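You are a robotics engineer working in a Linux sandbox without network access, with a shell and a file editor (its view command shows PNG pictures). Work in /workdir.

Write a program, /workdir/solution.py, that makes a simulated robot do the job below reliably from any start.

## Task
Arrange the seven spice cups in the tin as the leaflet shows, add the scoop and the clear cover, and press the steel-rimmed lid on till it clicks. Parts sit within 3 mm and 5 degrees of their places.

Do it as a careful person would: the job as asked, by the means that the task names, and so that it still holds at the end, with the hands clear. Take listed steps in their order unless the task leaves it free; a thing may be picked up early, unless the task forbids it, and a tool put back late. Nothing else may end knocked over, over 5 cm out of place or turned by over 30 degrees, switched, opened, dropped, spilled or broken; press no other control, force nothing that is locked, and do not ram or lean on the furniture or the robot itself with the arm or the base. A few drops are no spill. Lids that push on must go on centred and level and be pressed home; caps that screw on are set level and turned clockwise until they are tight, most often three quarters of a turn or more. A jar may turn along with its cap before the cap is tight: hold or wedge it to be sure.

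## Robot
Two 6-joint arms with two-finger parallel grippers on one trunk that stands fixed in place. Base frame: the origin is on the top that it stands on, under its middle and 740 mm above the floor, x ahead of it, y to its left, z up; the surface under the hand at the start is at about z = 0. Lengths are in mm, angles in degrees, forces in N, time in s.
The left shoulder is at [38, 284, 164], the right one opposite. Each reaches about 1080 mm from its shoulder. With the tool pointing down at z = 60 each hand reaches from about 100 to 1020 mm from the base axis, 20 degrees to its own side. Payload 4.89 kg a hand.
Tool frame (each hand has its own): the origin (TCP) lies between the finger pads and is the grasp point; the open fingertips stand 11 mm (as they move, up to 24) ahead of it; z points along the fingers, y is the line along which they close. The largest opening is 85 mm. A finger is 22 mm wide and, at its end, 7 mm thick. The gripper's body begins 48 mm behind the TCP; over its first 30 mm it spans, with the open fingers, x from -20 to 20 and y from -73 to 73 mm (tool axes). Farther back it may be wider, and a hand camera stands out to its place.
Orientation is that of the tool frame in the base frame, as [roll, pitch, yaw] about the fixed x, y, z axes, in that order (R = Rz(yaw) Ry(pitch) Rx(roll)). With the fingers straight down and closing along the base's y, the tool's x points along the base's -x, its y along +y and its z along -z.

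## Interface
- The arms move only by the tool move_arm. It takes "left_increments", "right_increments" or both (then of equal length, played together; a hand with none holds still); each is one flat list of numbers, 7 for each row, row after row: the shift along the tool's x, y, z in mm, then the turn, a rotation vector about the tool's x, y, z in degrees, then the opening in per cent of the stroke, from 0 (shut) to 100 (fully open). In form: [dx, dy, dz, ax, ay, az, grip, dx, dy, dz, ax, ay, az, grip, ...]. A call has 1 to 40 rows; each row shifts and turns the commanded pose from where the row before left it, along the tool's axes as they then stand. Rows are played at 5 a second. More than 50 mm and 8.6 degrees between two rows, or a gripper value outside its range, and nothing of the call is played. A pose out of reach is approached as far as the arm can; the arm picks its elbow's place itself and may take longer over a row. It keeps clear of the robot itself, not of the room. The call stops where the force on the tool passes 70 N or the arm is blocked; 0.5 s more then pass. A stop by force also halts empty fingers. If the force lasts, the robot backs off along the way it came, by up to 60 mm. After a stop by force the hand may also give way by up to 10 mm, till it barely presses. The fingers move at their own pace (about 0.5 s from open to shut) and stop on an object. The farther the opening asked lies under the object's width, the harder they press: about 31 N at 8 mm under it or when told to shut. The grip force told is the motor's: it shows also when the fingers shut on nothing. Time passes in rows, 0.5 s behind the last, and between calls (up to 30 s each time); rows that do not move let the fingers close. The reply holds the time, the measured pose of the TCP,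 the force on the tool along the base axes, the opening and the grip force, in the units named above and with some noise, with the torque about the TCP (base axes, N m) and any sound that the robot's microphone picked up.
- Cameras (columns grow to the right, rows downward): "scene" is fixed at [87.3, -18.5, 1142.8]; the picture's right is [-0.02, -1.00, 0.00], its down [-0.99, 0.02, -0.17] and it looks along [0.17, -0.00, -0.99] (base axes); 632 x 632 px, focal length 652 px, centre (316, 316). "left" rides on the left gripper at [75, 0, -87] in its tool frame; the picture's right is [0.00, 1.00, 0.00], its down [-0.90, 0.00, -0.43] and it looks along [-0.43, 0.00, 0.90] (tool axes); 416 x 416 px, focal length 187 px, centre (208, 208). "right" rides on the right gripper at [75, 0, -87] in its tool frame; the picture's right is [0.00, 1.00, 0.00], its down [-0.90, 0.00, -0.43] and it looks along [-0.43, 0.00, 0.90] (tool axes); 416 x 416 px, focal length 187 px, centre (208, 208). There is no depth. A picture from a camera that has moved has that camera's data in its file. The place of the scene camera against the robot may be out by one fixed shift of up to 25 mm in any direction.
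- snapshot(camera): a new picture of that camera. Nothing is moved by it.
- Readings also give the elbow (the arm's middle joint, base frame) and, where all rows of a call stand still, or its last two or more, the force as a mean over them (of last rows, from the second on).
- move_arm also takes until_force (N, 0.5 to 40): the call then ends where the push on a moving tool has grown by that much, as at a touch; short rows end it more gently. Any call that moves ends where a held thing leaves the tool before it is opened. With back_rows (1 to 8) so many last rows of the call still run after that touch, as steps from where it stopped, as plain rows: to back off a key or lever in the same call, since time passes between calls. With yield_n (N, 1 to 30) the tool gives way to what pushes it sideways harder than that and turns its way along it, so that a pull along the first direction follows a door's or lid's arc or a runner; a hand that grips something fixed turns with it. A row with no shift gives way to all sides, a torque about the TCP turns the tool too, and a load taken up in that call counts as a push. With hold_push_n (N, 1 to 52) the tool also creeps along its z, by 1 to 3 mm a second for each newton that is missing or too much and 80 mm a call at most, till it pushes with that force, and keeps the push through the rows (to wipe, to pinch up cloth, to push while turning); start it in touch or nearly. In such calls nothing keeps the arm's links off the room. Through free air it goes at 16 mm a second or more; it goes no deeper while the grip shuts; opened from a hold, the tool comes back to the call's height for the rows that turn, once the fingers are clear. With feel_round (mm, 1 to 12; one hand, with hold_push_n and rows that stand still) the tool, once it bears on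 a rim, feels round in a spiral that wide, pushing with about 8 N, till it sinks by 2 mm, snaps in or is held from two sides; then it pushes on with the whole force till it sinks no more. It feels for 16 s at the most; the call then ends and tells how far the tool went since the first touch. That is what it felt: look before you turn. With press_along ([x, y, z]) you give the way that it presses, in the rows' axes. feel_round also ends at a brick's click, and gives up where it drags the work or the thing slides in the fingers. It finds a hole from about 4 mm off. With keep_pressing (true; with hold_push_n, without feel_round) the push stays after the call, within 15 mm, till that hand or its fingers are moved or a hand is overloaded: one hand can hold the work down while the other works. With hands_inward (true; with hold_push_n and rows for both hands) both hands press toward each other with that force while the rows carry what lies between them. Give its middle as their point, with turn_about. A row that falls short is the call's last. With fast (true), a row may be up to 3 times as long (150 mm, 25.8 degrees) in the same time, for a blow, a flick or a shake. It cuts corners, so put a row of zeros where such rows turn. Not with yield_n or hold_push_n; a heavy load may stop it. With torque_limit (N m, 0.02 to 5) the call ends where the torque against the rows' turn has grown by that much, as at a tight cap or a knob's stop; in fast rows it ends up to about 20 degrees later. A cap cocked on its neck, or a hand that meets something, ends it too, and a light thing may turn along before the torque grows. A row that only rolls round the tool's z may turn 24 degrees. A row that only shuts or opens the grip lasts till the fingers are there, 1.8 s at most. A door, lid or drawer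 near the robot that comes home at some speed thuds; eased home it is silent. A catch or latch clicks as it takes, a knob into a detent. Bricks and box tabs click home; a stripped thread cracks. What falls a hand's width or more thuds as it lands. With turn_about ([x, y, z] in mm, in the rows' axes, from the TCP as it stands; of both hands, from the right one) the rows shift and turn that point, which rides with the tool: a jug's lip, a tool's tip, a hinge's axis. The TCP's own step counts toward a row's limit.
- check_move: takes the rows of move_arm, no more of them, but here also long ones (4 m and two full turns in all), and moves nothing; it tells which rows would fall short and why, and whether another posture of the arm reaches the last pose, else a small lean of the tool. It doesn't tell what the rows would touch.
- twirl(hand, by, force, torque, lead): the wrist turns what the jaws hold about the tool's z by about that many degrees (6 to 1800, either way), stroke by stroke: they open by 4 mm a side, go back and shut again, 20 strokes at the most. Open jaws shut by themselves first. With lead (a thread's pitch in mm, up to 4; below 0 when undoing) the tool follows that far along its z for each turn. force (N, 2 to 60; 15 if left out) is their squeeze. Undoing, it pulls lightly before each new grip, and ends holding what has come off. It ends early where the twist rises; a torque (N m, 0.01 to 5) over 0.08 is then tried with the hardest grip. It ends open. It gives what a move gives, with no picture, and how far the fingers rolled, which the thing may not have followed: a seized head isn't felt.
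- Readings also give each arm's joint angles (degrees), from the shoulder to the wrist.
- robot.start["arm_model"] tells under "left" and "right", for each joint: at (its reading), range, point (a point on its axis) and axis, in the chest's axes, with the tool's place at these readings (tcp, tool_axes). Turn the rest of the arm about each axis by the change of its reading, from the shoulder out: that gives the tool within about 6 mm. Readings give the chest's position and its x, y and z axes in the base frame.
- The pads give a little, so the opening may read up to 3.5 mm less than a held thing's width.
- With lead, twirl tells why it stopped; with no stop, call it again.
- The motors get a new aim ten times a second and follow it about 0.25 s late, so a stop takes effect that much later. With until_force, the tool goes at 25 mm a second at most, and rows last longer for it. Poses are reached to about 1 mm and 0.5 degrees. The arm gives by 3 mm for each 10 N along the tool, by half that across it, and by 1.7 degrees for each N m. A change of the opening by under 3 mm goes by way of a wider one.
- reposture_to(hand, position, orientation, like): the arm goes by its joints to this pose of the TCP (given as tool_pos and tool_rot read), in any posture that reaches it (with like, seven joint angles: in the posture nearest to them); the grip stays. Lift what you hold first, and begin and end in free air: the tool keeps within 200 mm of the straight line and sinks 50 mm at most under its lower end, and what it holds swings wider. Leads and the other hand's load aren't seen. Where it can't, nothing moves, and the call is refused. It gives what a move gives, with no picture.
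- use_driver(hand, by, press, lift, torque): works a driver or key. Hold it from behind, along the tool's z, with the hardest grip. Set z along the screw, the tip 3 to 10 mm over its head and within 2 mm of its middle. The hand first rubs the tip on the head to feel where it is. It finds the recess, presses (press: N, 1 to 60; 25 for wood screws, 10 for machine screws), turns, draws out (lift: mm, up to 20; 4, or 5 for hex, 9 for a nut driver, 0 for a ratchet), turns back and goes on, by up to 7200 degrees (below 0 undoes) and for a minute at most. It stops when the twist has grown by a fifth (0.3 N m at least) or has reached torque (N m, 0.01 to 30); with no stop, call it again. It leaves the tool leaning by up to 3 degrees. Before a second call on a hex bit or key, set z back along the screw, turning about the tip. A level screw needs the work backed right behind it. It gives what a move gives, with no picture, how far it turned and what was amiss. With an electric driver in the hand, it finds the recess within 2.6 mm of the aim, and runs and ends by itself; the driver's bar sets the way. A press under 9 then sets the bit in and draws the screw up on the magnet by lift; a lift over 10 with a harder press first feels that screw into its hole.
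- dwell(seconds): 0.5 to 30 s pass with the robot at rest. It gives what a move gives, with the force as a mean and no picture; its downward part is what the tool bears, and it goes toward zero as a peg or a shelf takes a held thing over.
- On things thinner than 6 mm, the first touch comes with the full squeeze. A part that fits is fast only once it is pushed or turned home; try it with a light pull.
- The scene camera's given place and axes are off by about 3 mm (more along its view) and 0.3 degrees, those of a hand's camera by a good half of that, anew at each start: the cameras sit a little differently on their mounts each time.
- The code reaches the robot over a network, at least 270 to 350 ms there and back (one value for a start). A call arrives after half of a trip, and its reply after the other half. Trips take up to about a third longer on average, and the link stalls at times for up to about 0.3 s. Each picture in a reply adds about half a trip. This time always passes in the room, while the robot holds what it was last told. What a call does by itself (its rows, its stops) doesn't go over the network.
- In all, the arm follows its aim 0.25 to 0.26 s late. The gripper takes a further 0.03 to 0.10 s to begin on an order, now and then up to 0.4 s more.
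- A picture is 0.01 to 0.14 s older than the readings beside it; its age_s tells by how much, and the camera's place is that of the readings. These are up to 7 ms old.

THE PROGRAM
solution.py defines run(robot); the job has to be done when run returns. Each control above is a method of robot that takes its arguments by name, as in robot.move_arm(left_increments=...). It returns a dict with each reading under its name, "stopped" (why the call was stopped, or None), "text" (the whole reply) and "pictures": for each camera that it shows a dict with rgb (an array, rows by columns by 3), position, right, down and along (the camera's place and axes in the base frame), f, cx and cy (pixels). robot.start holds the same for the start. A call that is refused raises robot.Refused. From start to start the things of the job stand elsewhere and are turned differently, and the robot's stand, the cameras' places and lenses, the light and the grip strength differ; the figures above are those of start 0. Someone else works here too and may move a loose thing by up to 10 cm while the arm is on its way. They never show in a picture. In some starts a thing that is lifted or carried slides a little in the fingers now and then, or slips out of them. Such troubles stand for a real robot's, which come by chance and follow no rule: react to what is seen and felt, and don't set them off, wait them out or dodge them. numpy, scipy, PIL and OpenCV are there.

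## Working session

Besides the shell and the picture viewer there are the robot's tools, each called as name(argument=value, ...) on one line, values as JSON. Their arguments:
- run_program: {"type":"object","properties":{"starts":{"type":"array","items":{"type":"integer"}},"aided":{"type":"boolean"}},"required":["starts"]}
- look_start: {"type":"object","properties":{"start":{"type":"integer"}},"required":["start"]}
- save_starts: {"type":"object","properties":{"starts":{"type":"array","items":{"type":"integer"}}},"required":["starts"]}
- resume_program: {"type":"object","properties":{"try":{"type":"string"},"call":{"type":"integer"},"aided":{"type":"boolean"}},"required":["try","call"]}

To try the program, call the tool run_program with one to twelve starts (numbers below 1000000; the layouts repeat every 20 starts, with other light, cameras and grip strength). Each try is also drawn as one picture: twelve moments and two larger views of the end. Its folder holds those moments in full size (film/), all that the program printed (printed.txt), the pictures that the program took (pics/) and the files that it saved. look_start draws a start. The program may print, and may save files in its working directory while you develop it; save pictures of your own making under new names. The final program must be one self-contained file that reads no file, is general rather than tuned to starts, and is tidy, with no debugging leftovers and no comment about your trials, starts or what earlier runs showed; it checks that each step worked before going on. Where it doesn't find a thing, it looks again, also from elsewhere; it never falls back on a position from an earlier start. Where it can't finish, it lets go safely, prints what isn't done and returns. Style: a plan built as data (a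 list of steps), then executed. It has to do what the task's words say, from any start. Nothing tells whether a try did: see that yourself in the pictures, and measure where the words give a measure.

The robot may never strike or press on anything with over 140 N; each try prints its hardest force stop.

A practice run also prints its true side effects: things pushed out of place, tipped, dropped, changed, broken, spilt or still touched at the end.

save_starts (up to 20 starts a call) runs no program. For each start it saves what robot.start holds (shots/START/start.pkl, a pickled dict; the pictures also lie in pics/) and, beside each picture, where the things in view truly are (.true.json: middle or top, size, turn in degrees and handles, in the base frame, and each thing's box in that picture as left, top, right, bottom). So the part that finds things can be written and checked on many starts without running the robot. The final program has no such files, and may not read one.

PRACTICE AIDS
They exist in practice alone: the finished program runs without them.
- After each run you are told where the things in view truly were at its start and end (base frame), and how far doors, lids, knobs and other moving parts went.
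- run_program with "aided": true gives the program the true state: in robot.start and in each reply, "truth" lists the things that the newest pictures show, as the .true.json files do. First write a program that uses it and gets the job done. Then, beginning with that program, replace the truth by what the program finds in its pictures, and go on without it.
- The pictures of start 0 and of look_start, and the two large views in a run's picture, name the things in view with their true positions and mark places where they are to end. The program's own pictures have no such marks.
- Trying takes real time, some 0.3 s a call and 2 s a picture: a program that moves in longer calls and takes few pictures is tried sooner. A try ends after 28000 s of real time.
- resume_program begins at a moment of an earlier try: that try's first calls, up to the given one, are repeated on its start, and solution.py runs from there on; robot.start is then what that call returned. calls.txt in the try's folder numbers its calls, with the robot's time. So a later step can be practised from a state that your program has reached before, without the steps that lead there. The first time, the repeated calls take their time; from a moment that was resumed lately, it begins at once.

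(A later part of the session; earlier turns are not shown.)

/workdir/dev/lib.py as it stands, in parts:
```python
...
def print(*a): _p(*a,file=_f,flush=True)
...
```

run_program(starts=[170,171,172,173,174,175,176,177,178,179])

```text
start 170: the program ran to its end; ended at 1105 s after 617 calls; force stops 0; side effects: none; picture: runs/048_start170/film.png
truly, at the start (base frame, mm): round spice tin middle [369.0, -38.0, 36.0], turned -88.0 degrees; salt cup middle [307.0, 171.0, 25.0], turned 7.0 degrees; turmeric cup middle [192.0, -2.0, 21.0], turned 145.0 degrees; mustard seed cup middle [454.0, 331.0, 25.0], turned 95.0 degrees; fennel cup middle [277.0, 316.0, 25.0], turned 95.0 degrees; cumin cup middle [402.0, 241.0, 25.0], turned 32.0 degrees; sesame cup middle [109.0, 245.0, 21.0], turned 103.0 degrees; spice scoop middle [518.0, 1.0, 8.0], turned -89.0 degrees; clear inner cover middle [282.0, -303.0, 15.0], turned 77.0 degrees; steel-rimmed lid middle [485.0, -350.0, 23.0], turned 77.0 degrees; spice tin leaflet middle [660.0, 58.0, 133.0], turned -89.0 degrees; stone mortar middle [700.0, -490.0, 45.0], turned -90.0 degrees; long maroon tray middle [388.0, -327.0, 7.0], turned -103.0 degrees; square blue tray middle [373.0, 235.0, 7.0], turned -85.0 degrees; yellow dishcloth middle [490.0, 506.0, 18.0]
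truly, at the end (base frame, mm): round spice tin middle [367.0, -40.0, 36.0], turned -89.0 degrees; salt cup middle [367.0, -39.0, 25.0], turned -45.0 degrees; turmeric cup middle [367.0, -100.0, 25.0], turned 127.0 degrees; mustard seed cup middle [419.0, -71.0, 25.0], turned 53.0 degrees; chilli cup middle [419.0, -10.0, 25.0], turned 163.0 degrees; fennel cup middle [369.0, 20.0, 25.0], turned 112.0 degrees; cumin cup middle [316.0, -8.0, 25.0], turned -57.0 degrees; sesame cup middle [315.0, -68.0, 25.0], turned 41.0 degrees; spice scoop middle [367.0, -40.0, 36.0], turned -90.0 degrees; clear inner cover middle [368.0, -40.0, 57.0], turned 46.0 degrees; steel-rimmed lid middle [367.0, -40.0, 79.0], turned 116.0 degrees; spice tin leaflet middle [660.0, 58.0, 133.0], turned -89.0 degrees; square blue tray middle [373.0, 235.0, 7.0], turned -85.0 degrees; long maroon tray middle [388.0, -327.0, 7.0], turned -103.0 degrees
salt: it is not where it was
The tin is filled and its lid has clicked home.

start 171: the program ran to its end; ended at 993 s after 554 calls; force stops 0; side effects: none; picture: runs/048_start171/film.png
truly, at the start (base frame, mm): round spice tin middle [355.0, -35.0, 36.0], turned -92.0 degrees; salt cup middle [449.0, 126.0, 25.0], turned 90.0 degrees; turmeric cup middle [118.0, 176.0, 21.0], turned -87.0 degrees; mustard seed cup middle [449.0, 304.0, 25.0], turned 90.0 degrees; chilli cup middle [158.0, -46.0, 21.0], turned 7.0 degrees; fennel cup middle [271.0, 304.0, 25.0], turned 90.0 degrees; cumin cup middle [346.0, 197.0, 25.0], turned 149.0 degrees; sesame cup middle [360.0, 304.0, 25.0], turned 90.0 degrees; spice scoop middle [518.0, 7.0, 8.0], turned 119.0 degrees; clear inner cover middle [292.0, -310.0,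 15.0], turned 90.0 degrees; steel-rimmed lid middle [500.0, -310.0, 23.0], turned 90.0 degrees; spice tin leaflet middle [655.0, 112.0, 133.0], turned -89.0 degrees; stone mortar middle [700.0, -490.0, 45.0], turned -90.0 degrees; long maroon tray middle [400.0, -310.0, 7.0], turned -90.0 degrees; square blue tray middle [360.0, 215.0, 7.0], turned -90.0 degrees; lid middle [690.0, -640.0, 126.0], turned -90.0 degrees
truly, at the end (base frame, mm): round spice tin middle [355.0, -35.0, 36.0], turned -92.0 degrees; salt cup middle [356.0, -34.0, 25.0], turned 80.0 degrees; turmeric cup middle [356.0, -95.0, 25.0], turned -79.0 degrees; mustard seed cup middle [408.0, -64.0, 25.0], turned 50.0 degrees; chilli cup middle [406.0, -4.0, 25.0], turned -23.0 degrees; fennel cup middle [356.0, 26.0, 25.0], turned 111.0 degrees; cumin cup middle [304.0, -4.0, 25.0], turned 49.0 degrees; sesame cup middle [304.0, -65.0, 25.0], turned 80.0 degrees; spice scoop middle [357.0, -34.0, 36.0], turned -90.0 degrees; clear inner cover middle [355.0, -35.0, 57.0], turned 60.0 degrees; steel-rimmed lid middle [355.0, -35.0, 79.0], turned 120.0 degrees; square blue tray middle [360.0, 215.0, 7.0], turned -90.0 degrees; spice tin leaflet middle [655.0, 112.0, 133.0], turned -89.0 degrees; long maroon tray middle [400.0, -310.0, 7.0], turned -90.0 degrees
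The tin is filled and its lid has clicked home.

start 172: the program ran to its end; ended at 1146 s after 619 calls; force stops 0; side effects: none; picture: runs/048_start172/film.png
truly, at the start (base frame, mm): round spice tin middle [276.0, 12.0, 36.0], turned 79.0 degrees; salt cup middle [417.0, 272.0, 25.0], turned 73.0 degrees; turmeric cup middle [289.0, 293.0, 25.0], turned 91.0 degrees; mustard seed cup middle [124.0, 241.0, 21.0], turned 168.0 degrees; chilli cup middle [459.0, -74.0, 21.0], turned 63.0 degrees; fennel cup middle [287.0, 382.0, 25.0], turned 91.0 degrees; cumin cup middle [469.0, 50.0, 21.0], turned -138.0 degrees; sesame cup middle [416.0, 367.0, 25.0], turned -159.0 degrees; spice scoop middle [353.0, 245.0, 12.0], turned 81.0 degrees; clear inner cover middle [269.0, -267.0, 15.0], turned 79.0 degrees; steel-rimmed lid middle [473.0, -307.0, 23.0], turned 79.0 degrees; long maroon tray middle [375.0, -288.0, 7.0], turned -101.0 degrees; yellow dishcloth middle [490.0, 556.0, 18.0]; spice tin leaflet middle [643.0, 88.0, 133.0], turned -93.0 degrees; square blue tray middle [378.0, 295.0, 7.0], turned -89.0 degrees; stone mortar middle [700.0, -440.0, 45.0], turned -90.0 degrees
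truly, at the end (base frame, mm): round spice tin middle [193.0, -2.0, 36.0], turned 77.0 degrees; salt cup middle [193.0, -1.0, 25.0], turned 84.0 degrees; turmeric cup middle [194.0, -61.0, 25.0], turned 136.0 degrees; mustard seed cup middle [246.0, -31.0, 25.0], turned 56.0 degrees; chilli cup middle [244.0, 30.0, 25.0], turned 123.0 degrees; fennel cup middle [193.0, 58.0, 25.0], turned 81.0 degrees; cumin cup middle [140.0, 28.0, 25.0], turned -151.0 degrees; sesame cup middle [141.0, -32.0, 25.0], turned -161.0 degrees; spice scoop middle [193.0, -2.0, 36.0], turned -89.0 degrees; clear inner cover middle [193.0, -1.0, 57.0], turned 50.0 degrees; steel-rimmed lid middle [193.0, -2.0, 79.0], turned 140.0 degrees; long maroon tray middle [375.0, -288.0, 7.0], turned -101.0 degrees; square blue tray middle [378.0, 295.0, 7.0], turned -89.0 degrees
salt: the tin is not where it was
The tin is filled and its lid has clicked home.

start 173: the program ran to its end; ended at 1090 s after 601 calls; force stops 0; side effects: none; picture: runs/048_start173/film.png
truly, at the start (base frame, mm): round spice tin middle [309.0, -49.0, 36.0], turned -95.0 degrees; salt cup middle [399.0, 126.0, 25.0], turned 90.0 degrees; turmeric cup middle [221.0, 215.0, 25.0], turned 90.0 degrees; mustard seed cup middle [399.0, 304.0, 25.0], turned 90.0 degrees; chilli cup middle [105.0, 15.0, 21.0], turned 36.0 degrees; fennel cup middle [221.0, 304.0, 25.0], turned 90.0 degrees; cumin cup middle [399.0, 215.0, 25.0], turned 90.0 degrees; sesame cup middle [310.0, 304.0, 25.0], turned 90.0 degrees; clear inner cover middle [241.0, -279.0, 15.0], turned 89.0 degrees; steel-rimmed lid middle [449.0, -284.0, 23.0], turned 89.0 degrees; spice tin leaflet middle [593.0, 82.0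, 133.0], turned -87.0 degrees; yellow dishcloth middle [440.0, 506.0, 18.0]; long maroon tray middle [349.0, -281.0, 7.0], turned -91.0 degrees
truly, at the end (base frame, mm): round spice tin middle [311.0, -52.0, 36.0], turned -94.0 degrees; salt cup middle [311.0, -52.0, 25.0], turned 85.0 degrees; turmeric cup middle [309.0, -112.0, 25.0], turned 108.0 degrees; mustard seed cup middle [363.0, -82.0, 25.0], turned 2.0 degrees; chilli cup middle [363.0, -21.0, 25.0], turned -4.0 degrees; fennel cup middle [310.0, 8.0, 25.0], turned 112.0 degrees; cumin cup middle [258.0, -22.0, 25.0], turned -178.0 degrees; sesame cup middle [260.0, -81.0, 25.0], turned 59.0 degrees; spice scoop middle [311.0, -52.0, 36.0], turned -90.0 degrees; clear inner cover middle [311.0, -52.0, 57.0], turned 69.0 degrees; steel-rimmed lid middle [311.0, -52.0, 79.0], turned 79.0 degrees; long maroon tray middle [349.0, -281.0, 7.0], turned -91.0 degrees; spice tin leaflet middle [593.0, 82.0, 133.0], turned -87.0 degrees; square blue tray middle [310.0, 215.0, 7.0], turned -90.0 degrees
sesame: it is not where it was
cover: the tin is not where it was
The tin is filled and its lid has clicked home.

start 174: the program ran to its end; ended at 1034 s after 554 calls; force stops 0; side effects: none; picture: runs/048_start174/film.png
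truly, at the start (base frame, mm): round spice tin middle [401.0, -2.0, 36.0], turned 167.0 degrees; salt cup middle [449.0, 176.0, 25.0], turned 90.0 degrees; turmeric cup middle [243.0, 42.0, 21.0], turned 82.0 degrees; mustard seed cup middle [449.0, 354.0, 25.0], turned 90.0 degrees; chilli cup middle [271.0, 176.0, 25.0], turned 90.0 degrees; fennel cup middle [271.0, 354.0, 25.0], turned 90.0 degrees; cumin cup middle [449.0, 265.0, 25.0], turned 90.0 degrees; sesame cup middle [132.0, 212.0, 21.0], turned 90.0 degrees; spice scoop middle [174.0, 66.0, 8.0], turned -90.0 degrees; clear inner cover middle [303.0, -247.0, 15.0], turned 92.0 degrees; steel-rimmed lid middle [511.0, -241.0, 23.0], turned 92.0 degrees; spice tin leaflet middle [655.0, 106.0, 133.0], turned -91.0 degrees; square blue tray middle [360.0, 265.0, 7.0], turned -90.0 degrees; long maroon tray middle [411.0, -244.0, 7.0], turned -88.0 degrees; yellow dishcloth middle [490.0, 556.0, 18.0]
truly, at the end (base frame, mm): round spice tin middle [403.0, -4.0, 36.0], turned 168.0 degrees; salt cup middle [403.0, -3.0, 25.0], turned 87.0 degrees; turmeric cup middle [403.0, -63.0, 25.0], turned 21.0 degrees; mustard seed cup middle [455.0, -32.0, 25.0], turned 42.0 degrees; chilli cup middle [454.0, 28.0, 25.0], turned 54.0 degrees; fennel cup middle [401.0, 57.0, 25.0], turned 111.0 degrees; cumin cup middle [349.0, 26.0, 25.0], turned -10.0 degrees; sesame cup middle [351.0, -35.0, 25.0], turned 40.0 degrees; spice scoop middle [402.0, -3.0, 36.0], turned -89.0 degrees; clear inner cover middle [403.0, -3.0, 57.0], turned 173.0 degrees; steel-rimmed lid middle [403.0, -4.0, 79.0], turned 113.0 degrees; spice tin leaflet middle [655.0, 106.0, 133.0], turned -91.0 degrees; long maroon tray middle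 [411.0, -244.0, 7.0], turned -88.0 degrees; square blue tray middle [360.0, 265.0, 7.0], turned -90.0 degrees
The tin is filled and its lid has clicked home.

start 175: the program ran to its end; ended at 1422 s after 766 calls; force stops 0; side effects: none; picture: runs/048_start175/film.png
truly, at the start (base frame, mm): round spice tin middle [423.0, 12.0, 36.0], turned 82.0 degrees; salt cup middle [456.0, 196.0, 25.0], turned 89.0 degrees; turmeric cup middle [170.0, 238.0, 21.0], turned -56.0 degrees; mustard seed cup middle [458.0, 374.0, 25.0], turned 89.0 degrees; chilli cup middle [287.0, 223.0, 25.0], turned -176.0 degrees; fennel cup middle [280.0, 376.0, 25.0], turned 89.0 degrees; cumin cup middle [259.0, 60.0, 21.0], turned 60.0 degrees; sesame cup middle [369.0, 375.0, 25.0], turned 89.0 degrees; spice scoop middle [286.0, 293.0, 12.0], turned -22.0 degrees; clear inner cover middle [297.0, -240.0, 15.0], turned 90.0 degrees; steel-rimmed lid middle [505.0, -240.0, 23.0], turned 90.0 degrees; yellow dishcloth middle [490.0, 556.0, 18.0]; spice tin leaflet middle [653.0, 117.0, 133.0], turned -87.0 degrees; long maroon tray middle [405.0, -240.0, 7.0], turned -90.0 degrees; square blue tray middle [368.0, 286.0, 7.0], turned -91.0 degrees
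truly, at the end (base frame, mm): round spice tin middle [365.0, -20.0, 36.0], turned 82.0 degrees; salt cup middle [365.0, -21.0, 25.0], turned 84.0 degrees; turmeric cup middle [365.0, -81.0, 25.0], turned -22.0 degrees; mustard seed cup middle [416.0, -50.0, 25.0], turned 36.0 degrees; chilli cup middle [417.0, 10.0, 25.0], turned -133.0 degrees; fennel cup middle [365.0, 40.0, 25.0], turned 76.0 degrees; cumin cup middle [313.0, 9.0, 25.0], turned 30.0 degrees; sesame cup middle [314.0, -51.0, 25.0], turned 96.0 degrees; spice scoop middle [365.0, -21.0, 36.0], turned -90.0 degrees; clear inner cover middle [364.0, -20.0, 57.0], turned 171.0 degrees; steel-rimmed lid middle [365.0, -20.0, 79.0], turned 171.0 degrees; long maroon tray middle [405.0, -240.0, 7.0], turned -90.0 degrees; spice tin leaflet middle [653.0, 117.0, 133.0], turned -87.0 degrees; square blue tray middle [368.0, 286.0, 7.0], turned -91.0 degrees
salt: the tin is not where it was
salt: stopped in row 6 (right hand): the held thing left the tool
The tin is filled and its lid has clicked home.

start 176: the program ran to its end; ended at 1016 s after 558 calls; force stops 0; side effects: none; picture: runs/048_start176/film.png
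truly, at the start (base frame, mm): round spice tin middle [324.0, 58.0, 36.0], turned -95.0 degrees; salt cup middle [399.0, 226.0, 25.0], turned 90.0 degrees; turmeric cup middle [221.0, 315.0, 25.0], turned 90.0 degrees; mustard seed cup middle [399.0, 404.0, 25.0], turned 90.0 degrees; chilli cup middle [221.0, 226.0, 25.0], turned 90.0 degrees; fennel cup middle [163.0, 116.0, 21.0], turned 95.0 degrees; cumin cup middle [399.0, 315.0, 25.0], turned 90.0 degrees; sesame cup middle [310.0, 404.0, 25.0], turned 90.0 degrees; spice scoop middle [62.0, 273.0, 8.0], turned 105.0 degrees; clear inner cover middle [237.0, -177.0, 15.0], turned 90.0 degrees; steel-rimmed lid middle [445.0, -178.0, 23.0], turned 90.0 degrees; spice tin leaflet middle [579.0, 216.0, 133.0], turned -88.0 degrees; red checked cloth middle [252.0, 620.0, 24.0]; yellow dishcloth middle [440.0, 606.0, 18.0]; long maroon tray middle [345.0, -177.0, 7.0], turned -90.0 degrees; square blue tray middle [310.0, 315.0, 7.0], turned -90.0 degrees
truly, at the end (base frame, mm): round spice tin middle [324.0, 59.0, 36.0], turned -95.0 degrees; salt cup middle [324.0, 58.0, 25.0], turned 72.0 degrees; turmeric cup middle [323.0, -2.0, 25.0], turned 103.0 degrees; mustard seed cup middle [377.0, 28.0, 25.0], turned 2.0 degrees; chilli cup middle [375.0, 88.0, 25.0], turned 51.0 degrees; fennel cup middle [324.0, 119.0, 25.0], turned 120.0 degrees; cumin cup middle [272.0, 88.0, 25.0], turned -166.0 degrees; sesame cup middle [272.0, 28.0, 25.0], turned -50.0 degrees; spice scoop middle [324.0, 57.0, 36.0], turned -90.0 degrees; clear inner cover middle [323.0, 58.0, 57.0], turned 149.0 degrees; steel-rimmed lid middle [324.0, 59.0, 79.0], turned 130.0 degrees; spice tin leaflet middle [579.0, 216.0, 133.0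], turned -88.0 degrees; long maroon tray middle [345.0, -177.0, 7.0], turned -90.0 degrees; square blue tray middle [310.0, 315.0, 7.0], turned -90.0 degrees
mustard seed: it is not where it was
The tin is filled and its lid has clicked home.

start 177: the program ran to its end; ended at 976 s after 542 calls; force stops 0; side effects: none; picture: runs/048_start177/film.png
truly, at the start (base frame, mm): round spice tin middle [159.0, -205.0, 36.0], turned 102.0 degrees; salt cup middle [400.0, -120.0, 21.0], turned 72.0 degrees; turmeric cup middle [327.0, 67.0, 25.0], turned 46.0 degrees; mustard seed cup middle [451.0, 168.0, 25.0], turned 91.0 degrees; chilli cup middle [462.0, -247.0, 21.0], turned 36.0 degrees; fennel cup middle [273.0, 166.0, 25.0], turned 91.0 degrees; cumin cup middle [440.0, 5.0, 25.0], turned -124.0 degrees; sesame cup middle [362.0, 167.0, 25.0], turned 91.0 degrees; spice scoop middle [153.0, 74.0, 8.0], turned -53.0 degrees; clear inner cover middle [296.0, -451.0, 15.0], turned 91.0 degrees; steel-rimmed lid middle [504.0, -449.0, 23.0], turned 91.0 degrees; spice tin leaflet middle [650.0, -26.0, 133.0], turned -89.0 degrees; square blue tray middle [363.0, 78.0, 7.0], turned -89.0 degrees; long maroon tray middle [404.0, -450.0, 7.0], turned -89.0 degrees
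truly, at the end (base frame, mm): round spice tin middle [157.0, -207.0, 36.0], turned 100.0 degrees; salt cup middle [158.0, -206.0, 25.0], turned 48.0 degrees; turmeric cup middle [156.0, -267.0, 25.0], turned 10.0 degrees; mustard seed cup middle [208.0, -238.0, 25.0], turned 68.0 degrees; chilli cup middle [209.0, -178.0, 25.0], turned 106.0 degrees; fennel cup middle [158.0, -148.0, 25.0], turned 12.0 degrees; cumin cup middle [106.0, -177.0, 25.0], turned -133.0 degrees; sesame cup middle [105.0, -236.0, 25.0], turned -47.0 degrees; spice scoop middle [156.0, -207.0, 36.0], turned -91.0 degrees; clear inner cover middle [156.0, -207.0, 57.0], turned -170.0 degrees; steel-rimmed lid middle [157.0, -207.0, 79.0], turned -120.0 degrees; long maroon tray middle [404.0, -450.0, 7.0], turned -89.0 degrees; square blue tray middle [363.0, 78.0, 7.0], turned -89.0 degrees
The tin is filled and its lid has clicked home.

start 178: the program ran to its end; ended at 961 s after 541 calls; force stops 0; side effects: none; picture: runs/048_start178/film.png
truly, at the start (base frame, mm): round spice tin middle [283.0, -95.0, 36.0], turned -6.0 degrees; salt cup middle [471.0, -76.0, 21.0], turned -59.0 degrees; turmeric cup middle [83.0, 91.0, 21.0], turned 134.0 degrees; mustard seed cup middle [449.0, 254.0, 25.0], turned 90.0 degrees; chilli cup middle [347.0, 122.0, 25.0], turned 129.0 degrees; fennel cup middle [271.0, 254.0, 25.0], turned 90.0 degrees; cumin cup middle [168.0, 199.0, 21.0], turned -46.0 degrees; sesame cup middle [360.0, 254.0, 25.0], turned 90.0 degrees; spice scoop middle [412.0, 338.0, 8.0], turned -143.0 degrees; clear inner cover middle [298.0, -331.0, 15.0], turned 91.0 degrees; steel-rimmed lid middle [506.0, -329.0, 23.0], turned 91.0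 degrees; spice tin leaflet middle [664.0, 30.0, 133.0], turned -91.0 degrees; square blue tray middle [360.0, 165.0, 7.0], turned -90.0 degrees; yellow dishcloth middle [490.0, 456.0, 18.0]; long maroon tray middle [406.0, -330.0, 7.0], turned -89.0 degrees; red checked cloth middle [302.0, 470.0, 24.0]
truly, at the end (base frame, mm): round spice tin middle [282.0, -96.0, 36.0], turned -7.0 degrees; salt cup middle [282.0, -96.0, 25.0], turned -48.0 degrees; turmeric cup middle [281.0, -156.0, 25.0], turned 160.0 degrees; mustard seed cup middle [333.0, -126.0, 25.0], turned 0.0 degrees; chilli cup middle [334.0, -67.0, 25.0], turned 99.0 degrees; fennel cup middle [282.0, -36.0, 25.0], turned 109.0 degrees; cumin cup middle [230.0, -64.0, 25.0], turned -158.0 degrees; sesame cup middle [230.0, -124.0, 25.0], turned 80.0 degrees; spice scoop middle [282.0, -97.0, 36.0], turned -90.0 degrees; clear inner cover middle [283.0, -96.0, 57.0], turned 60.0 degrees; steel-rimmed lid middle [282.0, -96.0, 79.0], turned 119.0 degrees; long maroon tray middle [406.0, -330.0, 7.0], turned -89.0 degrees; square blue tray middle [360.0, 165.0, 7.0], turned -90.0 degrees; spice tin leaflet middle [664.0, 30.0, 133.0], turned -91.0 degrees
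The tin is filled and its lid has clicked home.

start 179: the program ran to its end; ended at 1102 s after 591 calls; force stops 0; side effects: none; picture: runs/048_start179/film.png
truly, at the start (base frame, mm): round spice tin middle [391.0, -53.0, 36.0], turned -93.0 degrees; salt cup middle [449.0, 126.0, 25.0], turned 90.0 degrees; turmeric cup middle [159.0, -81.0, 21.0], turned 124.0 degrees; mustard seed cup middle [449.0, 304.0, 25.0], turned 90.0 degrees; chilli cup middle [271.0, 126.0, 25.0], turned 90.0 degrees; fennel cup middle [217.0, 24.0, 21.0], turned -112.0 degrees; cumin cup middle [137.0, 139.0, 21.0], turned -118.0 degrees; sesame cup middle [360.0, 304.0, 25.0], turned 90.0 degrees; spice scoop middle [450.0, 396.0, 8.0], turned 81.0 degrees; clear inner cover middle [298.0, -289.0, 15.0], turned 91.0 degrees; steel-rimmed lid middle [505.0, -286.0, 23.0], turned 91.0 degrees; spice tin leaflet middle [625.0, 72.0, 133.0], turned -94.0 degrees; long maroon tray middle [406.0, -287.0, 7.0], turned -89.0 degrees; square blue tray middle [360.0, 215.0, 7.0], turned -90.0 degrees; yellow dishcloth middle [490.0, 506.0, 18.0]; stone mortar middle [700.0, -490.0, 45.0], turned -90.0 degrees
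truly, at the end (base frame, mm): round spice tin middle [394.0, -56.0, 36.0], turned -91.0 degrees; salt cup middle [394.0, -56.0, 25.0], turned 84.0 degrees; turmeric cup middle [395.0, -115.0, 25.0], turned 152.0 degrees; mustard seed cup middle [448.0, -83.0, 25.0], turned 51.0 degrees; chilli cup middle [446.0, -24.0, 25.0], turned 65.0 degrees; fennel cup middle [393.0, 4.0, 25.0], turned -79.0 degrees; cumin cup middle [342.0, -27.0, 25.0], turned 136.0 degrees; sesame cup middle [344.0, -88.0, 25.0], turned 50.0 degrees; spice scoop middle [395.0, -57.0, 36.0], turned -90.0 degrees; clear inner cover middle [394.0, -55.0, 57.0], turned 63.0 degrees; steel-rimmed lid middle [394.0, -56.0, 79.0], turned 123.0 degrees; spice tin leaflet middle [625.0, 72.0, 133.0], turned -94.0 degrees; long maroon tray middle [406.0, -287.0, 7.0], turned -89.0 degrees; square blue tray middle [360.0, 215.0, 7.0], turned -90.0 degrees
The tin is filled and its lid has clicked home.
```

```bash
cd /workdir; wc -l solution.py; ls dev/old | tail -5; python3 -c "import ast;ast.parse(open('solution.py').read());print('ok')"; grep -n -i -E "truth|open\(|pickle|imwrite|\.save\(|debug" solution.py | head; ls -la solution.py; ls | head -50
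```

```text
1253 solution.py
src_040
src_042
src_044
src_047
src_048
ok
-rw-r--r-- 1 agent agent 63845 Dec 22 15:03 solution.py
__pycache__
dev
pics
runs
shots
solution.py
start0
```

```bash
cd /workdir; ls dev/old/src_048; ls runs | tail -14; cmp dev/old/src_048/solution.py solution.py && echo same; cat dev/fin.py; sed -n 1,420p solution.py
```

```text
a_head.py
b_parts.py
c_vision.py
d_motion.py
e_job.py
047_start166
047_start167
047_start168
047_start169
048_start170
048_start171
048_start172
048_start173
048_start174
048_start175
048_start176
048_start177
048_start178
048_start179
import numpy as np,sys
# tin(x y dturn) salt turmeric mustard chilli fennel cumin sesame scoop(x y turn) cover lid
def u(a): return np.stack([np.cos(np.radians(a)),np.sin(np.radians(a))],-1)
A=np.array([-90,-30,30,90,150,-150.])
for l in sys.stdin:
    v=np.array(l.split(),float); s=v[0]; tin=v[1:3]; dt=v[3]; salt=v[4:6]-tin; ring=v[6:18].reshape(6,2)-tin; sc=v[18:20]-tin; st=v[20]; cov=v[21:23]-tin; lid=v[23:25]-tin
    e=lambda p: np.linalg.norm(ring-60*u(A+p),axis=1).max()
    ph=(np.degrees(np.arctan2(ring[:,1],ring[:,0]))-A+180)%360-180; b=ph.mean()
    print(f"{s:.0f} ring turn {b:+.1f} (tin {dt:+.0f}) worst cup: best-fit {e(b):.1f} base-fixed {e(0):.1f} tin-fixed {e(dt):.1f} first-cup {e(ph[5]):.1f} | salt {np.hypot(*salt):.1f} scoop {np.hypot(*sc):.1f}/{st+90-b:+.1f} cover {np.hypot(*cov):.1f} lid {np.hypot(*lid):.1f}")
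"""Fills the round spice tin as its leaflet shows, and closes it.

The hand cameras find the parts by their round rims and tell the spices apart by colour. Each step of PLAN
looks for its part, grips it, sets it down by touch and checks the result; a step that fails is tried again.
Lengths are in mm, angles in degrees, forces in N. Directions are measured from the base's x toward its y.
"""
from collections import Counter
from typing import Callable, NamedTuple

import cv2
import numpy as np
from scipy import ndimage
from scipy.optimize import least_squares, linear_sum_assignment
from scipy.signal import fftconvolve
from scipy.spatial.transform import Rotation


class Setback(Exception):
    """Something did not go as planned; the step may be tried again."""


def wrap(angle):
    return (angle + 180.0) % 360.0 - 180.0


def unit(angle):
    return np.stack([np.cos(np.radians(angle)), np.sin(np.radians(angle))], axis=-1)


def normed(v):
    return v / np.linalg.norm(v, axis=-1, keepdims=True)


def bearing(v):
    return float(np.degrees(np.arctan2(v[1], v[0])))


def at(xy, z):
    return np.array([xy[0], xy[1], z], float)


def apart(a, b):
    return float(np.hypot(a[0] - b[0], a[1] - b[1]))


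# ---------------------------------------------------------------- the parts
# A cue scores, along each spoke of a polar cut-out (axis 0 runs outward), how much a spot looks like a rim.

def whiteness_rise(lab, rgb):
    return ndimage.gaussian_filter1d(rgb.min(axis=2), 2.5, axis=0, order=1)


def whiteness_fall(lab, rgb):
    return -whiteness_rise(lab, rgb)


def colour_rise(lab, rgb):
    return ndimage.gaussian_filter1d(np.hypot(lab[..., 1], lab[..., 2]), 3.0, axis=0, order=1)


def bright_line(lab, rgb):
    ridge = -ndimage.gaussian_filter1d(rgb.min(axis=2), 3.75, axis=0, order=2)
    contrast = np.linalg.norm(ndimage.gaussian_filter1d(lab, 1.25, axis=0, order=1), axis=2)
    return np.sign(ridge) * np.sqrt(np.abs(ridge)) * ndimage.gaussian_filter1d(np.sqrt(contrast), 5.0, axis=0)


def any_line(lab, rgb):
    return np.abs(bright_line(lab, rgb))


class Rim(NamedTuple):
    radius: float
    height: float
    cue: Callable


class Shape(NamedTuple):
    rims: tuple         # its circles, with their heights over its foot
    height: float
    reach: float        # radius of the room that it takes
    match: float        # least outline score that counts as a sighting
    perches: tuple      # heights at which its foot can come to rest in or on the tin
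    bottom: float = 0.0     # of a hollow part: the height of what is seen inside


TIN = Shape((Rim(92.1, 71.0, colour_rise),), 72.0, 93.0, 0.45, ())
CUP = Shape((Rim(28.0, 40.6, any_line),), 42.0, 29.0, 0.40, (46.0,), 24.0)
SCOOP = Shape((Rim(10.35, 15.6, bright_line),), 16.0, 35.0, 0.50, (28.0, 46.0), 1.5)
COVER = Shape((Rim(88.3, 3.2, whiteness_fall), Rim(81.9, 3.2, whiteness_rise)), 21.0, 88.0, 0.55, (46.0, 72.0))
LID = Shape((Rim(96.2, 14.2, colour_rise), Rim(69.9, 15.8, whiteness_rise)), 38.0, 97.0, 0.45, (61.0, 72.0))

# Each spice from dim to bright light, as log(L + 16), a / (L + 16), b / (L + 16) of its Lab colour.
SPICES = {
    "salt": ((4.40, -0.01, 0.00), (4.70, -0.01, 0.00)),
    "sesame": ((4.30, 0.01, 0.29), (4.58, 0.00, 0.28)),
    "cumin": ((3.86, 0.11, 0.24), (4.14, 0.11, 0.25)),
    "fennel": ((4.15, -0.22, 0.37), (4.42, -0.21, 0.37)),
    "chilli": ((3.94, 0.65, 0.38), (4.20, 0.65, 0.39)),
    "mustard seed": ((3.65, 0.01, 0.00), (3.92, 0.01, 0.00)),
    "turmeric": ((4.35, 0.11, 0.68), (4.58, 0.04, 0.65), (4.69, -0.13, 0.51)),
}
SPICE_SPREAD = np.array([0.15, 0.04, 0.05])
SHAPES = {"tin": TIN, **dict.fromkeys(SPICES, CUP), "scoop": SCOOP, "cover": COVER, "lid": LID}

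HANDLE_SPAN, HANDLE_WIDTH = (13.0, 34.0), 7.0   # of the scoop, from the middle of its bowl
GROUND = 2.0                                    # between the table's top and a tray's floor
UP = np.array([0.0, 0.0, 1.0])


class Place(NamedTuple):
    foot: np.ndarray        # the middle of a part's underside; of the scoop, of its bowl
    heading: float = 0.0    # the direction of the scoop's handle
    up: np.ndarray = UP     # its axis

    @property
    def tilt(self):
        return np.degrees(np.arccos(min(1.0, self.up[2])))

    def above(self, height):
        return self.foot + height * self.up


# ---------------------------------------------------------------- the plan

class Grip(NamedTuple):
    out: float          # from the part's axis to the pinch, along the heading at which it is taken
    under: float        # from the part's top down to the pinch
    past: float         # from the pinch on to the fingertips
    opening: float      # on the way to the part
    width: float        # when it is held
    release: float
    turns: tuple        # yaws of the hand against that heading
    leans: tuple = (0.0,)           # of the hand against the part's axis
    slant: float = 0.0              # the lean of the hand that suits it best
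    seating: tuple = (-7.0, 5.0)    # the lowest and the highest that it is let go at, from its place


WALL = Grip(out=26.4, under=7.0, past=7.0, opening=15.0, width=5.0, release=8.4, turns=(90.0, -90.0), seating=(-7.0, 11.0))
WALL_TOP = WALL._replace(under=5.0)
BODY = Grip(out=0.0, under=18.0, past=14.0, opening=69.0, width=58.5, release=69.0, turns=(180.0,),
            leans=(0.0, -15.0, -30.0, -45.0, -60.0, -75.0, -90.0))
# A cup on its side in the tin leaves room only for a pinch between its bottom and the top of its rim.
ENDS = Grip(out=0.0, under=10.0, past=7.0, opening=57.0, width=42.0, release=54.0, turns=(90.0,))
# Only one corner of each finger dips into the salt cup with the scoop, so that they have room to open there.
HANDLE = Grip(out=24.5, under=1.0, past=0.0, opening=18.0, width=7.0, release=10.3, turns=(180.0,),
              leans=(-30.0,), slant=-30.0, seating=(0.5, 7.0))
BOWL = Grip(out=0.0, under=5.0, past=5.0, opening=34.0, width=21.0, release=30.0, turns=(0.0, 180.0))
# Next to the other arm's base, only a leaning hand gets at the scoop.
BOWL_ASLANT = BOWL._replace(past=3.0, turns=(0.0, 25.0, -25.0, 180.0, 155.0, -155.0), leans=(18.0, 28.0, -30.0))
BOWL_TOP = BOWL._replace(out=10.0, under=1.5, past=2.0, opening=26.0)
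BOWL_FOOT = BOWL._replace(under=15.0, past=7.0, turns=(180.0,), leans=(-60.0, -75.0, -90.0))
COVER_KNOB = Grip(out=0.0, under=6.5, past=6.5, opening=40.0, width=19.5, release=35.0, turns=(0.0,),
                  leans=(0.0, 8.0, -8.0, 15.0, -15.0))
LID_KNOB = COVER_KNOB._replace(under=7.5, opening=48.0, width=27.5, release=45.0)
ANY_WAY = tuple(range(0, 360, 30))


class Step(NamedTuple):
    part: str
    direction: float    # of its place, from the middle of the tin
    distance: float
    floor: float        # the height of its foot there
    grip: Grip
    headings: tuple     # at which it may go in; a cup's leave the outer finger a gap between the other cups
    presses: tuple = ()


PLAN = [
    Step("salt", 0.0, 0.0, 4.0, WALL, ANY_WAY),
    Step("sesame", -150.0, 60.0, 4.0, WALL, (110.0,)),
    Step("cumin", 150.0, 60.0, 4.0, WALL, (50.0,)),
    Step("fennel", 90.0, 60.0, 4.0, WALL, (-10.0,)),
    Step("chilli", 30.0, 60.0, 4.0, WALL, (-70.0,)),
    Step("mustard seed", -30.0, 60.0, 4.0, WALL, (-130.0,)),
    Step("turmeric", -90.0, 60.0, 4.0, WALL_TOP, (-13.5, -166.5)),
    Step("scoop", 90.0, 12.0, 28.0, HANDLE, (-90.0,)),
    Step("cover", 0.0, 0.0, 46.0, COVER_KNOB, ANY_WAY),
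    Step("lid", 0.0, 0.0, 61.0, LID_KNOB, ANY_WAY, presses=(12.0, 17.0, 22.0, 28.0, 35.0)),
]
STEPS = {step.part: step for step in PLAN}


# ---------------------------------------------------------------- seeing

SPOKES = 120


class View:
    """One picture of a hand camera, with the fingers masked out."""

    def __init__(self, picture, opening, mount):
        self.picture = picture
        self.rgb = picture["rgb"].astype(np.float32) / 255.0
        self.lab = cv2.cvtColor(self.rgb, cv2.COLOR_RGB2Lab)
        self.f, self.centre = picture["f"], np.array([picture["cx"], picture["cy"]]) - 0.5
        rows, cols = np.indices(self.rgb.shape[:2])
        across, down = np.abs(cols - self.centre[0]) / self.f, (rows - self.centre[1]) / self.f
        fingers = (down > 0.055) & (across < 0.067 + 0.0046 * opening + 0.35 * down)
        links = (down > 0.285) & (across < -0.12 + 0.0064 * opening + 1.5 * down)
        self.clear = np.pad(~(fingers | links)[2:-2, 2:-2], 2).astype(np.float32)
        grey = self.rgb[(down > 0.78) & (across < 0.27)].mean(axis=0)      # the gripper's body shows the colour cast
        self.balance = (grey.mean() / grey) ** 0.75
        self.remount(mount)

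    def remount(self, mount):
        """Corrects the camera's given place by a shift and a turn in its own axes."""
        axes = np.array([self.picture[name] for name in ("right", "down", "along")])
        self.origin = self.picture["position"] + mount[:3] @ axes
        self.axes = Rotation.from_rotvec(mount[3:], degrees=True).as_matrix() @ axes

    def pixels(self, points):
        local = (points - self.origin) @ self.axes.T
        return local[..., :2] / np.maximum(local[..., 2:], 1.0) * self.f + self.centre

    def sample(self, image, points):
        where = np.clip(self.pixels(points), -9.0, 9999.0).astype(np.float32)
        return cv2.remap(image, where, None, cv2.INTER_LINEAR)

    def shows(self, points):
        return self.sample(self.clear, points) > 0.99

    def edge_field(self, blur):
        """The directions of the picture's edges as doubled angles (cosine, sine), and where it is clear."""
        gy, gx = np.gradient(self.lab, axis=(0, 1))
        xx, yy, xy = (cv2.GaussianBlur(g.sum(axis=2), (0, 0), 0.7) for g in (gx * gx, gy * gy, gx * gy))
        edges = np.dstack([xx - yy, 2.0 * xy]) * (self.clear / (xx + yy + 9.0))[..., None]
        return np.dstack([cv2.GaussianBlur(edges, (0, 0), blur), self.clear])

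    def trace(self, place, rim, span):
        """Pixels on a rim, sought within span of where it is expected, and their weights."""
        radii = rim.radius + np.arange(-span - 2.0, span + 2.1, 0.2)
        points = polar_grid(place, rim.height, radii, SPOKES)
        lab, rgb = (ndimage.gaussian_filter1d(self.sample(image, points), 0.7, axis=1, mode="wrap")
                    for image in (self.lab, self.rgb))
        points, response = points[10:-10], rim.cue(lab, rgb)[10:-10]
        best, strength = response.argmax(axis=0), response.max(axis=0)
        good = self.shows(points).all(axis=0) & (best > 0) & (best < len(response) - 1) & (strength > 0)
        if not good.any():
            return np.zeros((0, 2)), np.zeros(0)
        weights = np.minimum(1.0, strength[good] / np.median(strength[good]))
        return self.pixels(points[best, np.arange(SPOKES)][good]), weights

    def misses(self, pixels, place, rim):
        """How far outside the rim the rays of these pixels pass."""
        rays = np.column_stack([(pixels - self.centre) / self.f, np.ones(len(pixels))]) @ self.axes
        to_middle = place.above(rim.height) - self.origin
        return np.linalg.norm(rays * (to_middle @ place.up / (rays @ place.up))[:, None] - to_middle, axis=1) - rim.radius


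def polar_grid(place, height, radii, spokes):
    """Points on circles round a part's axis."""
    across = normed(np.cross([0.0, 1.0, 0.0], place.up))
    directions = unit(np.arange(spokes) * 360.0 / spokes) @ np.array([across, np.cross(place.up, across)])
    return place.above(height) + np.asarray(radii)[:, None, None] * directions


class EdgeMap:
    """The directions of the edges that some views show on one level plane, as doubled complex angles."""

    def __init__(self, views, centre, half, z, pitch):
        half = np.broadcast_to(half, 2)
        x, y = np.meshgrid(*(centre[k] + np.arange(-half[k], half[k], pitch) for k in (0, 1)), indexing="ij")
        self.points, self.pitch = np.dstack([x, y, np.full_like(x, z)]), pitch
        self.edges, self.weight = np.zeros(x.shape, complex), np.zeros(x.shape)
        for view in views:
            gx, gy = np.gradient(view.sample(view.lab, self.points), axis=(0, 1))
            xx, yy, xy = (cv2.GaussianBlur(g.sum(axis=2), (0, 0), 0.8) for g in (gx * gx, gy * gy, gx * gy))
            rays = self.points - view.origin
            weight = view.shows(self.points) * (rays[..., 2] / np.linalg.norm(rays, axis=2)) ** 4
            self.edges += weight * (xx - yy + 2j * xy) / (xx + yy + (1.7 * pitch) ** 2)
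            self.weight += weight

    def circles(self, shape, count):
        """The places where the rims of a shape match best, as (score, xy)."""
        normals = np.exp(2j * np.pi * np.arange(720) / 720)
        size = int(shape.rims[0].radius / self.pitch) + 2
        kernel, share = np.zeros((2 * size + 1,) * 2, complex), np.zeros((2 * size + 1,) * 2)
        for rim in shape.rims:
            cells = tuple(np.round(part * rim.radius / self.pitch).astype(int) + size for part in (normals.real, normals.imag))
            np.add.at(kernel, cells, np.conj(normals ** 2))
            np.add.at(share, cells, 1.0)
        scores = fftconvolve(self.edges, kernel, "same").real / (fftconvolve(self.weight, share, "same") + 0.15 * share.sum())
        found = []
        for _ in range(count):
            best = np.unravel_index(scores.argmax(), scores.shape)
            found.append((scores[best], self.points[best][:2]))
            scores[np.linalg.norm(self.points - self.points[best], axis=2) < shape.rims[0].radius] = -1.0
        return found

    def handle(self, bowl):
        """How well a scoop's handle matches at this bowl, and its direction."""
        angles = np.arange(0.0, 360.0, 0.5)
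        along, across = unit(angles)[:, None], unit(angles + 90.0)[:, None]
        scores = []
        for side in (-0.5, 0.5):
            edge = bowl[:2] + np.linspace(*HANDLE_SPAN, 30)[:, None] * along + side * HANDLE_WIDTH * across
            cells = np.moveaxis(edge - self.points[0, 0, :2], 2, 0) / self.pitch
            edges, weight = (ndimage.map_coordinates(m, cells, order=1).mean(axis=1) for m in (self.edges, self.weight))
            scores.append(-(edges * np.exp(-2j * np.radians(angles))).real / (weight + 0.15))
        scores = ndimage.gaussian_filter1d(np.mean(scores, axis=0) + np.min(scores, axis=0), 3.0, mode="wrap") / 2.0
        return scores.max(), angles[scores.argmax()]


def fit_rims(views, shape, start, askew=False):
    """Refines a part's place, if askew also its tilt and from farther off; tells what share of its rims fits."""
    def moved(shift):
        return Place(start.foot + shift[:3], start.heading, normed(start.up + at(shift[3:], 0.0)) if askew else start.up)

    def misses(shift):
        place = moved(shift)
        rims = [weights * view.misses(pixels, place, rim) for view, rim, pixels, weights in traces]
        return np.concatenate(rims + [shift * [0.005, 0.005, 0.02 if askew else 0.2, 0.5, 0.5]])

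    radius, shift, limits = shape.rims[0].radius, np.zeros(5), np.full(5, np.inf if askew else 9.0)
    for span in [*np.sqrt(radius) * np.array([1.5, 1.0, 0.7, 0.5])] * askew + [min(3.0, radius / 5.0), 2.0, 1.5]:
        traces = [(view, rim, *view.trace(moved(shift), rim, span)) for view in views for rim in shape.rims]
        solution = least_squares(misses, shift, bounds=(-limits, limits), loss="cauchy", f_scale=max(0.4, span / 7.0))
        shift = solution.x
    place = moved(shift)
    if shape is SCOOP:
        place = place._replace(heading=EdgeMap(views, place.foot, 40.0, place.above(shape.height)[2], 0.35).handle(place.foot)[1])
    return place, np.sum(np.abs(solution.fun[:-5]) < 0.6) / (SPOKES * len(traces))


def stands_level(views, shape, place):
    place, share = fit_rims(views, shape, place, askew=True)
    return share > 0.56 and np.radians(place.tilt) * shape.rims[0].radius < 2.3


def fit_mount(views, tin):
    """The camera's place on its hand, from views of the tin from all sides; also the least share of rim that fits."""
    rim, guess = TIN.rims[0], np.concatenate([np.zeros(6), tin.foot[:2]])

    def misses(guess):
        for view in views:
            view.remount(guess[:6])
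        return [weights * view.misses(pixels, Place(at(guess[6:], 0.0)), rim) for view, (pixels, weights) in zip(views, traces)]

    for view in views:
        view.remount(guess[:6])
    for span in (8.0, 5.0, 3.0, 2.0):
        traces = [view.trace(Place(at(guess[6:], 0.0)), rim, span) for view in views]
        guess = least_squares(lambda g: np.concatenate(misses(g) + [0.5 * g[:3], 4.0 * g[3:6]]), guess,
                              loss="cauchy", f_scale=0.5).x
        shares = [np.sum(np.abs(miss) < 0.6) / SPOKES for miss in misses(guess)]
    return guess[:6], min(shares)


def spice_misfits(views, place):
    """How unlike each spice, in spreads, the filling of a cup looks from the view most nearly over it."""
    points = polar_grid(place, CUP.height - 6.0, np.arange(2.0, 17.0, 2.0), 24)
    views = [view for view in views if view.shows(points).mean() > 0.5]
    if not views:
        return np.full(len(SPICES), 99.0)
    view = max(views, key=lambda view: normed(view.origin - place.foot) @ place.up)
    rgb = np.minimum(np.median(view.sample(view.rgb, points)[view.shows(points)], axis=0) * view.balance, 1.0)
    light, a, b = cv2.cvtColor(rgb[None, None], cv2.COLOR_RGB2Lab)[0, 0] + [16.0, 0.0, 0.0]
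    colour = np.array([np.log(light), a / light, b / light])
    return np.array([np.linalg.norm((colour - looks) / SPICE_SPREAD, axis=1).min() for looks in SPICES.values()])


def roughness(views, place):
    """How uneven the top of a cup looks, which tells its mouth from its polished bottom."""
    points, total, weight = polar_grid(place, CUP.height, np.arange(2.0, 24.0, 2.0), 24), 0.0, 1e-3
    for view in views:
        facing = max(0.0, normed(view.origin - place.above(CUP.height)) @ place.up) ** 4 * view.shows(points).all()
        total += facing * np.abs(np.diff(np.log(view.sample(view.lab, points)[..., 0] + 16.0))).mean()
        weight += facing
    return total / weight


def recognise(parts, views, centre, half, floors=(GROUND,), taken=()):
    """The places of some parts of one shape that stand level within half of a centre, where no cup has taken the spot."""
    shape, candidates = SHAPES[parts[0]], []
    for floor in floors:
        z = floor + shape.rims[0].height
        edges = EdgeMap(views, centre, np.add(half, shape.reach), z, max(0.7, (views[0].origin[2] - z) / 250.0))
        for score, xy in edges.circles(shape, {CUP: 14, SCOOP: 30}.get(shape, 1)):
            heading = 0.0
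            if shape is SCOOP:
                handle, heading = edges.handle(xy)
                score = 0.6 * score + 0.4 * handle
            if score >= shape.match and all(apart(xy, foot) > CUP.reach or abs(floor - foot[2]) > 12.0 for foot in taken):
                candidates.append((score, Place(at(xy, floor), heading)))
    merits = np.zeros((len(parts), len(candidates)))
    for k, (score, place) in enumerate(candidates):
        merits[:, k] = score
        if shape is CUP:
            misfits = dict(zip(SPICES, spice_misfits(views, place)))
            limit = min([6.0] + [misfits[spice] + 2.0 for spice in SPICES if spice not in parts])
            merits[:, k] = [(score - 0.05 * misfits[part]) * (misfits[part] < limit) for part in parts]
    return {parts[row]: fit_rims(views, shape, candidates[k][1])[0]
            for row, k in zip(*linear_sum_assignment(merits, maximize=True)) if merits[row, k] > 0.0}


def outline(shape, away, over, count):
    """A part's outline in pieces, for eyes at (away, 0, over) in its axes: middles, runs, and which are in sight."""
    cos, sin = unit((np.arange(count) + 0.5) * 360.0 / count).T
    radius, facing = shape.rims[0].radius, cos * away > shape.rims[0].radius
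    circles = [(rim.radius, rim.height, facing | (over > rim.height)) for rim in shape.rims]
    pieces = []
    if shape.bottom:
        share = (shape.height - shape.bottom) / np.maximum(over - shape.bottom, 1e-3)
        at_mouth = np.hypot((1.0 - share) * radius * cos + share * away, (1.0 - share) * radius * sin)
        circles += [(radius + 0.8, 0.0, facing | (over < 0.0)), (0.94 * radius, shape.bottom, (share < 1.0) & (at_mouth < radius))]
        for side in (-radius - 0.8, radius + 0.8):
            pieces.append(line((0.1 * radius, side, 0.0), (0.1 * radius, side, shape.height), away > radius, count // 4))
    for r, z, seen in circles:
        pieces.append((np.column_stack([r * cos, r * sin, np.full(count, z)]),
                       np.column_stack([-sin, cos, np.zeros(count)]) * 2.0 * np.pi * r / count, seen.T))
    return pieces


def line(start, end, seen, count):
    points = np.linspace(start, end, 2 * count + 1)
    return points[1::2], np.diff(points[::2], axis=0), np.repeat(seen, count, axis=1).T


def outline_scores(views, fields, shape, feet, frames, count):
    """How well a part's outline matches the edges in some views, for many feet and frames (axes in columns)."""cmp: dev/old/src_048/solution.py: No such file or directory
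```

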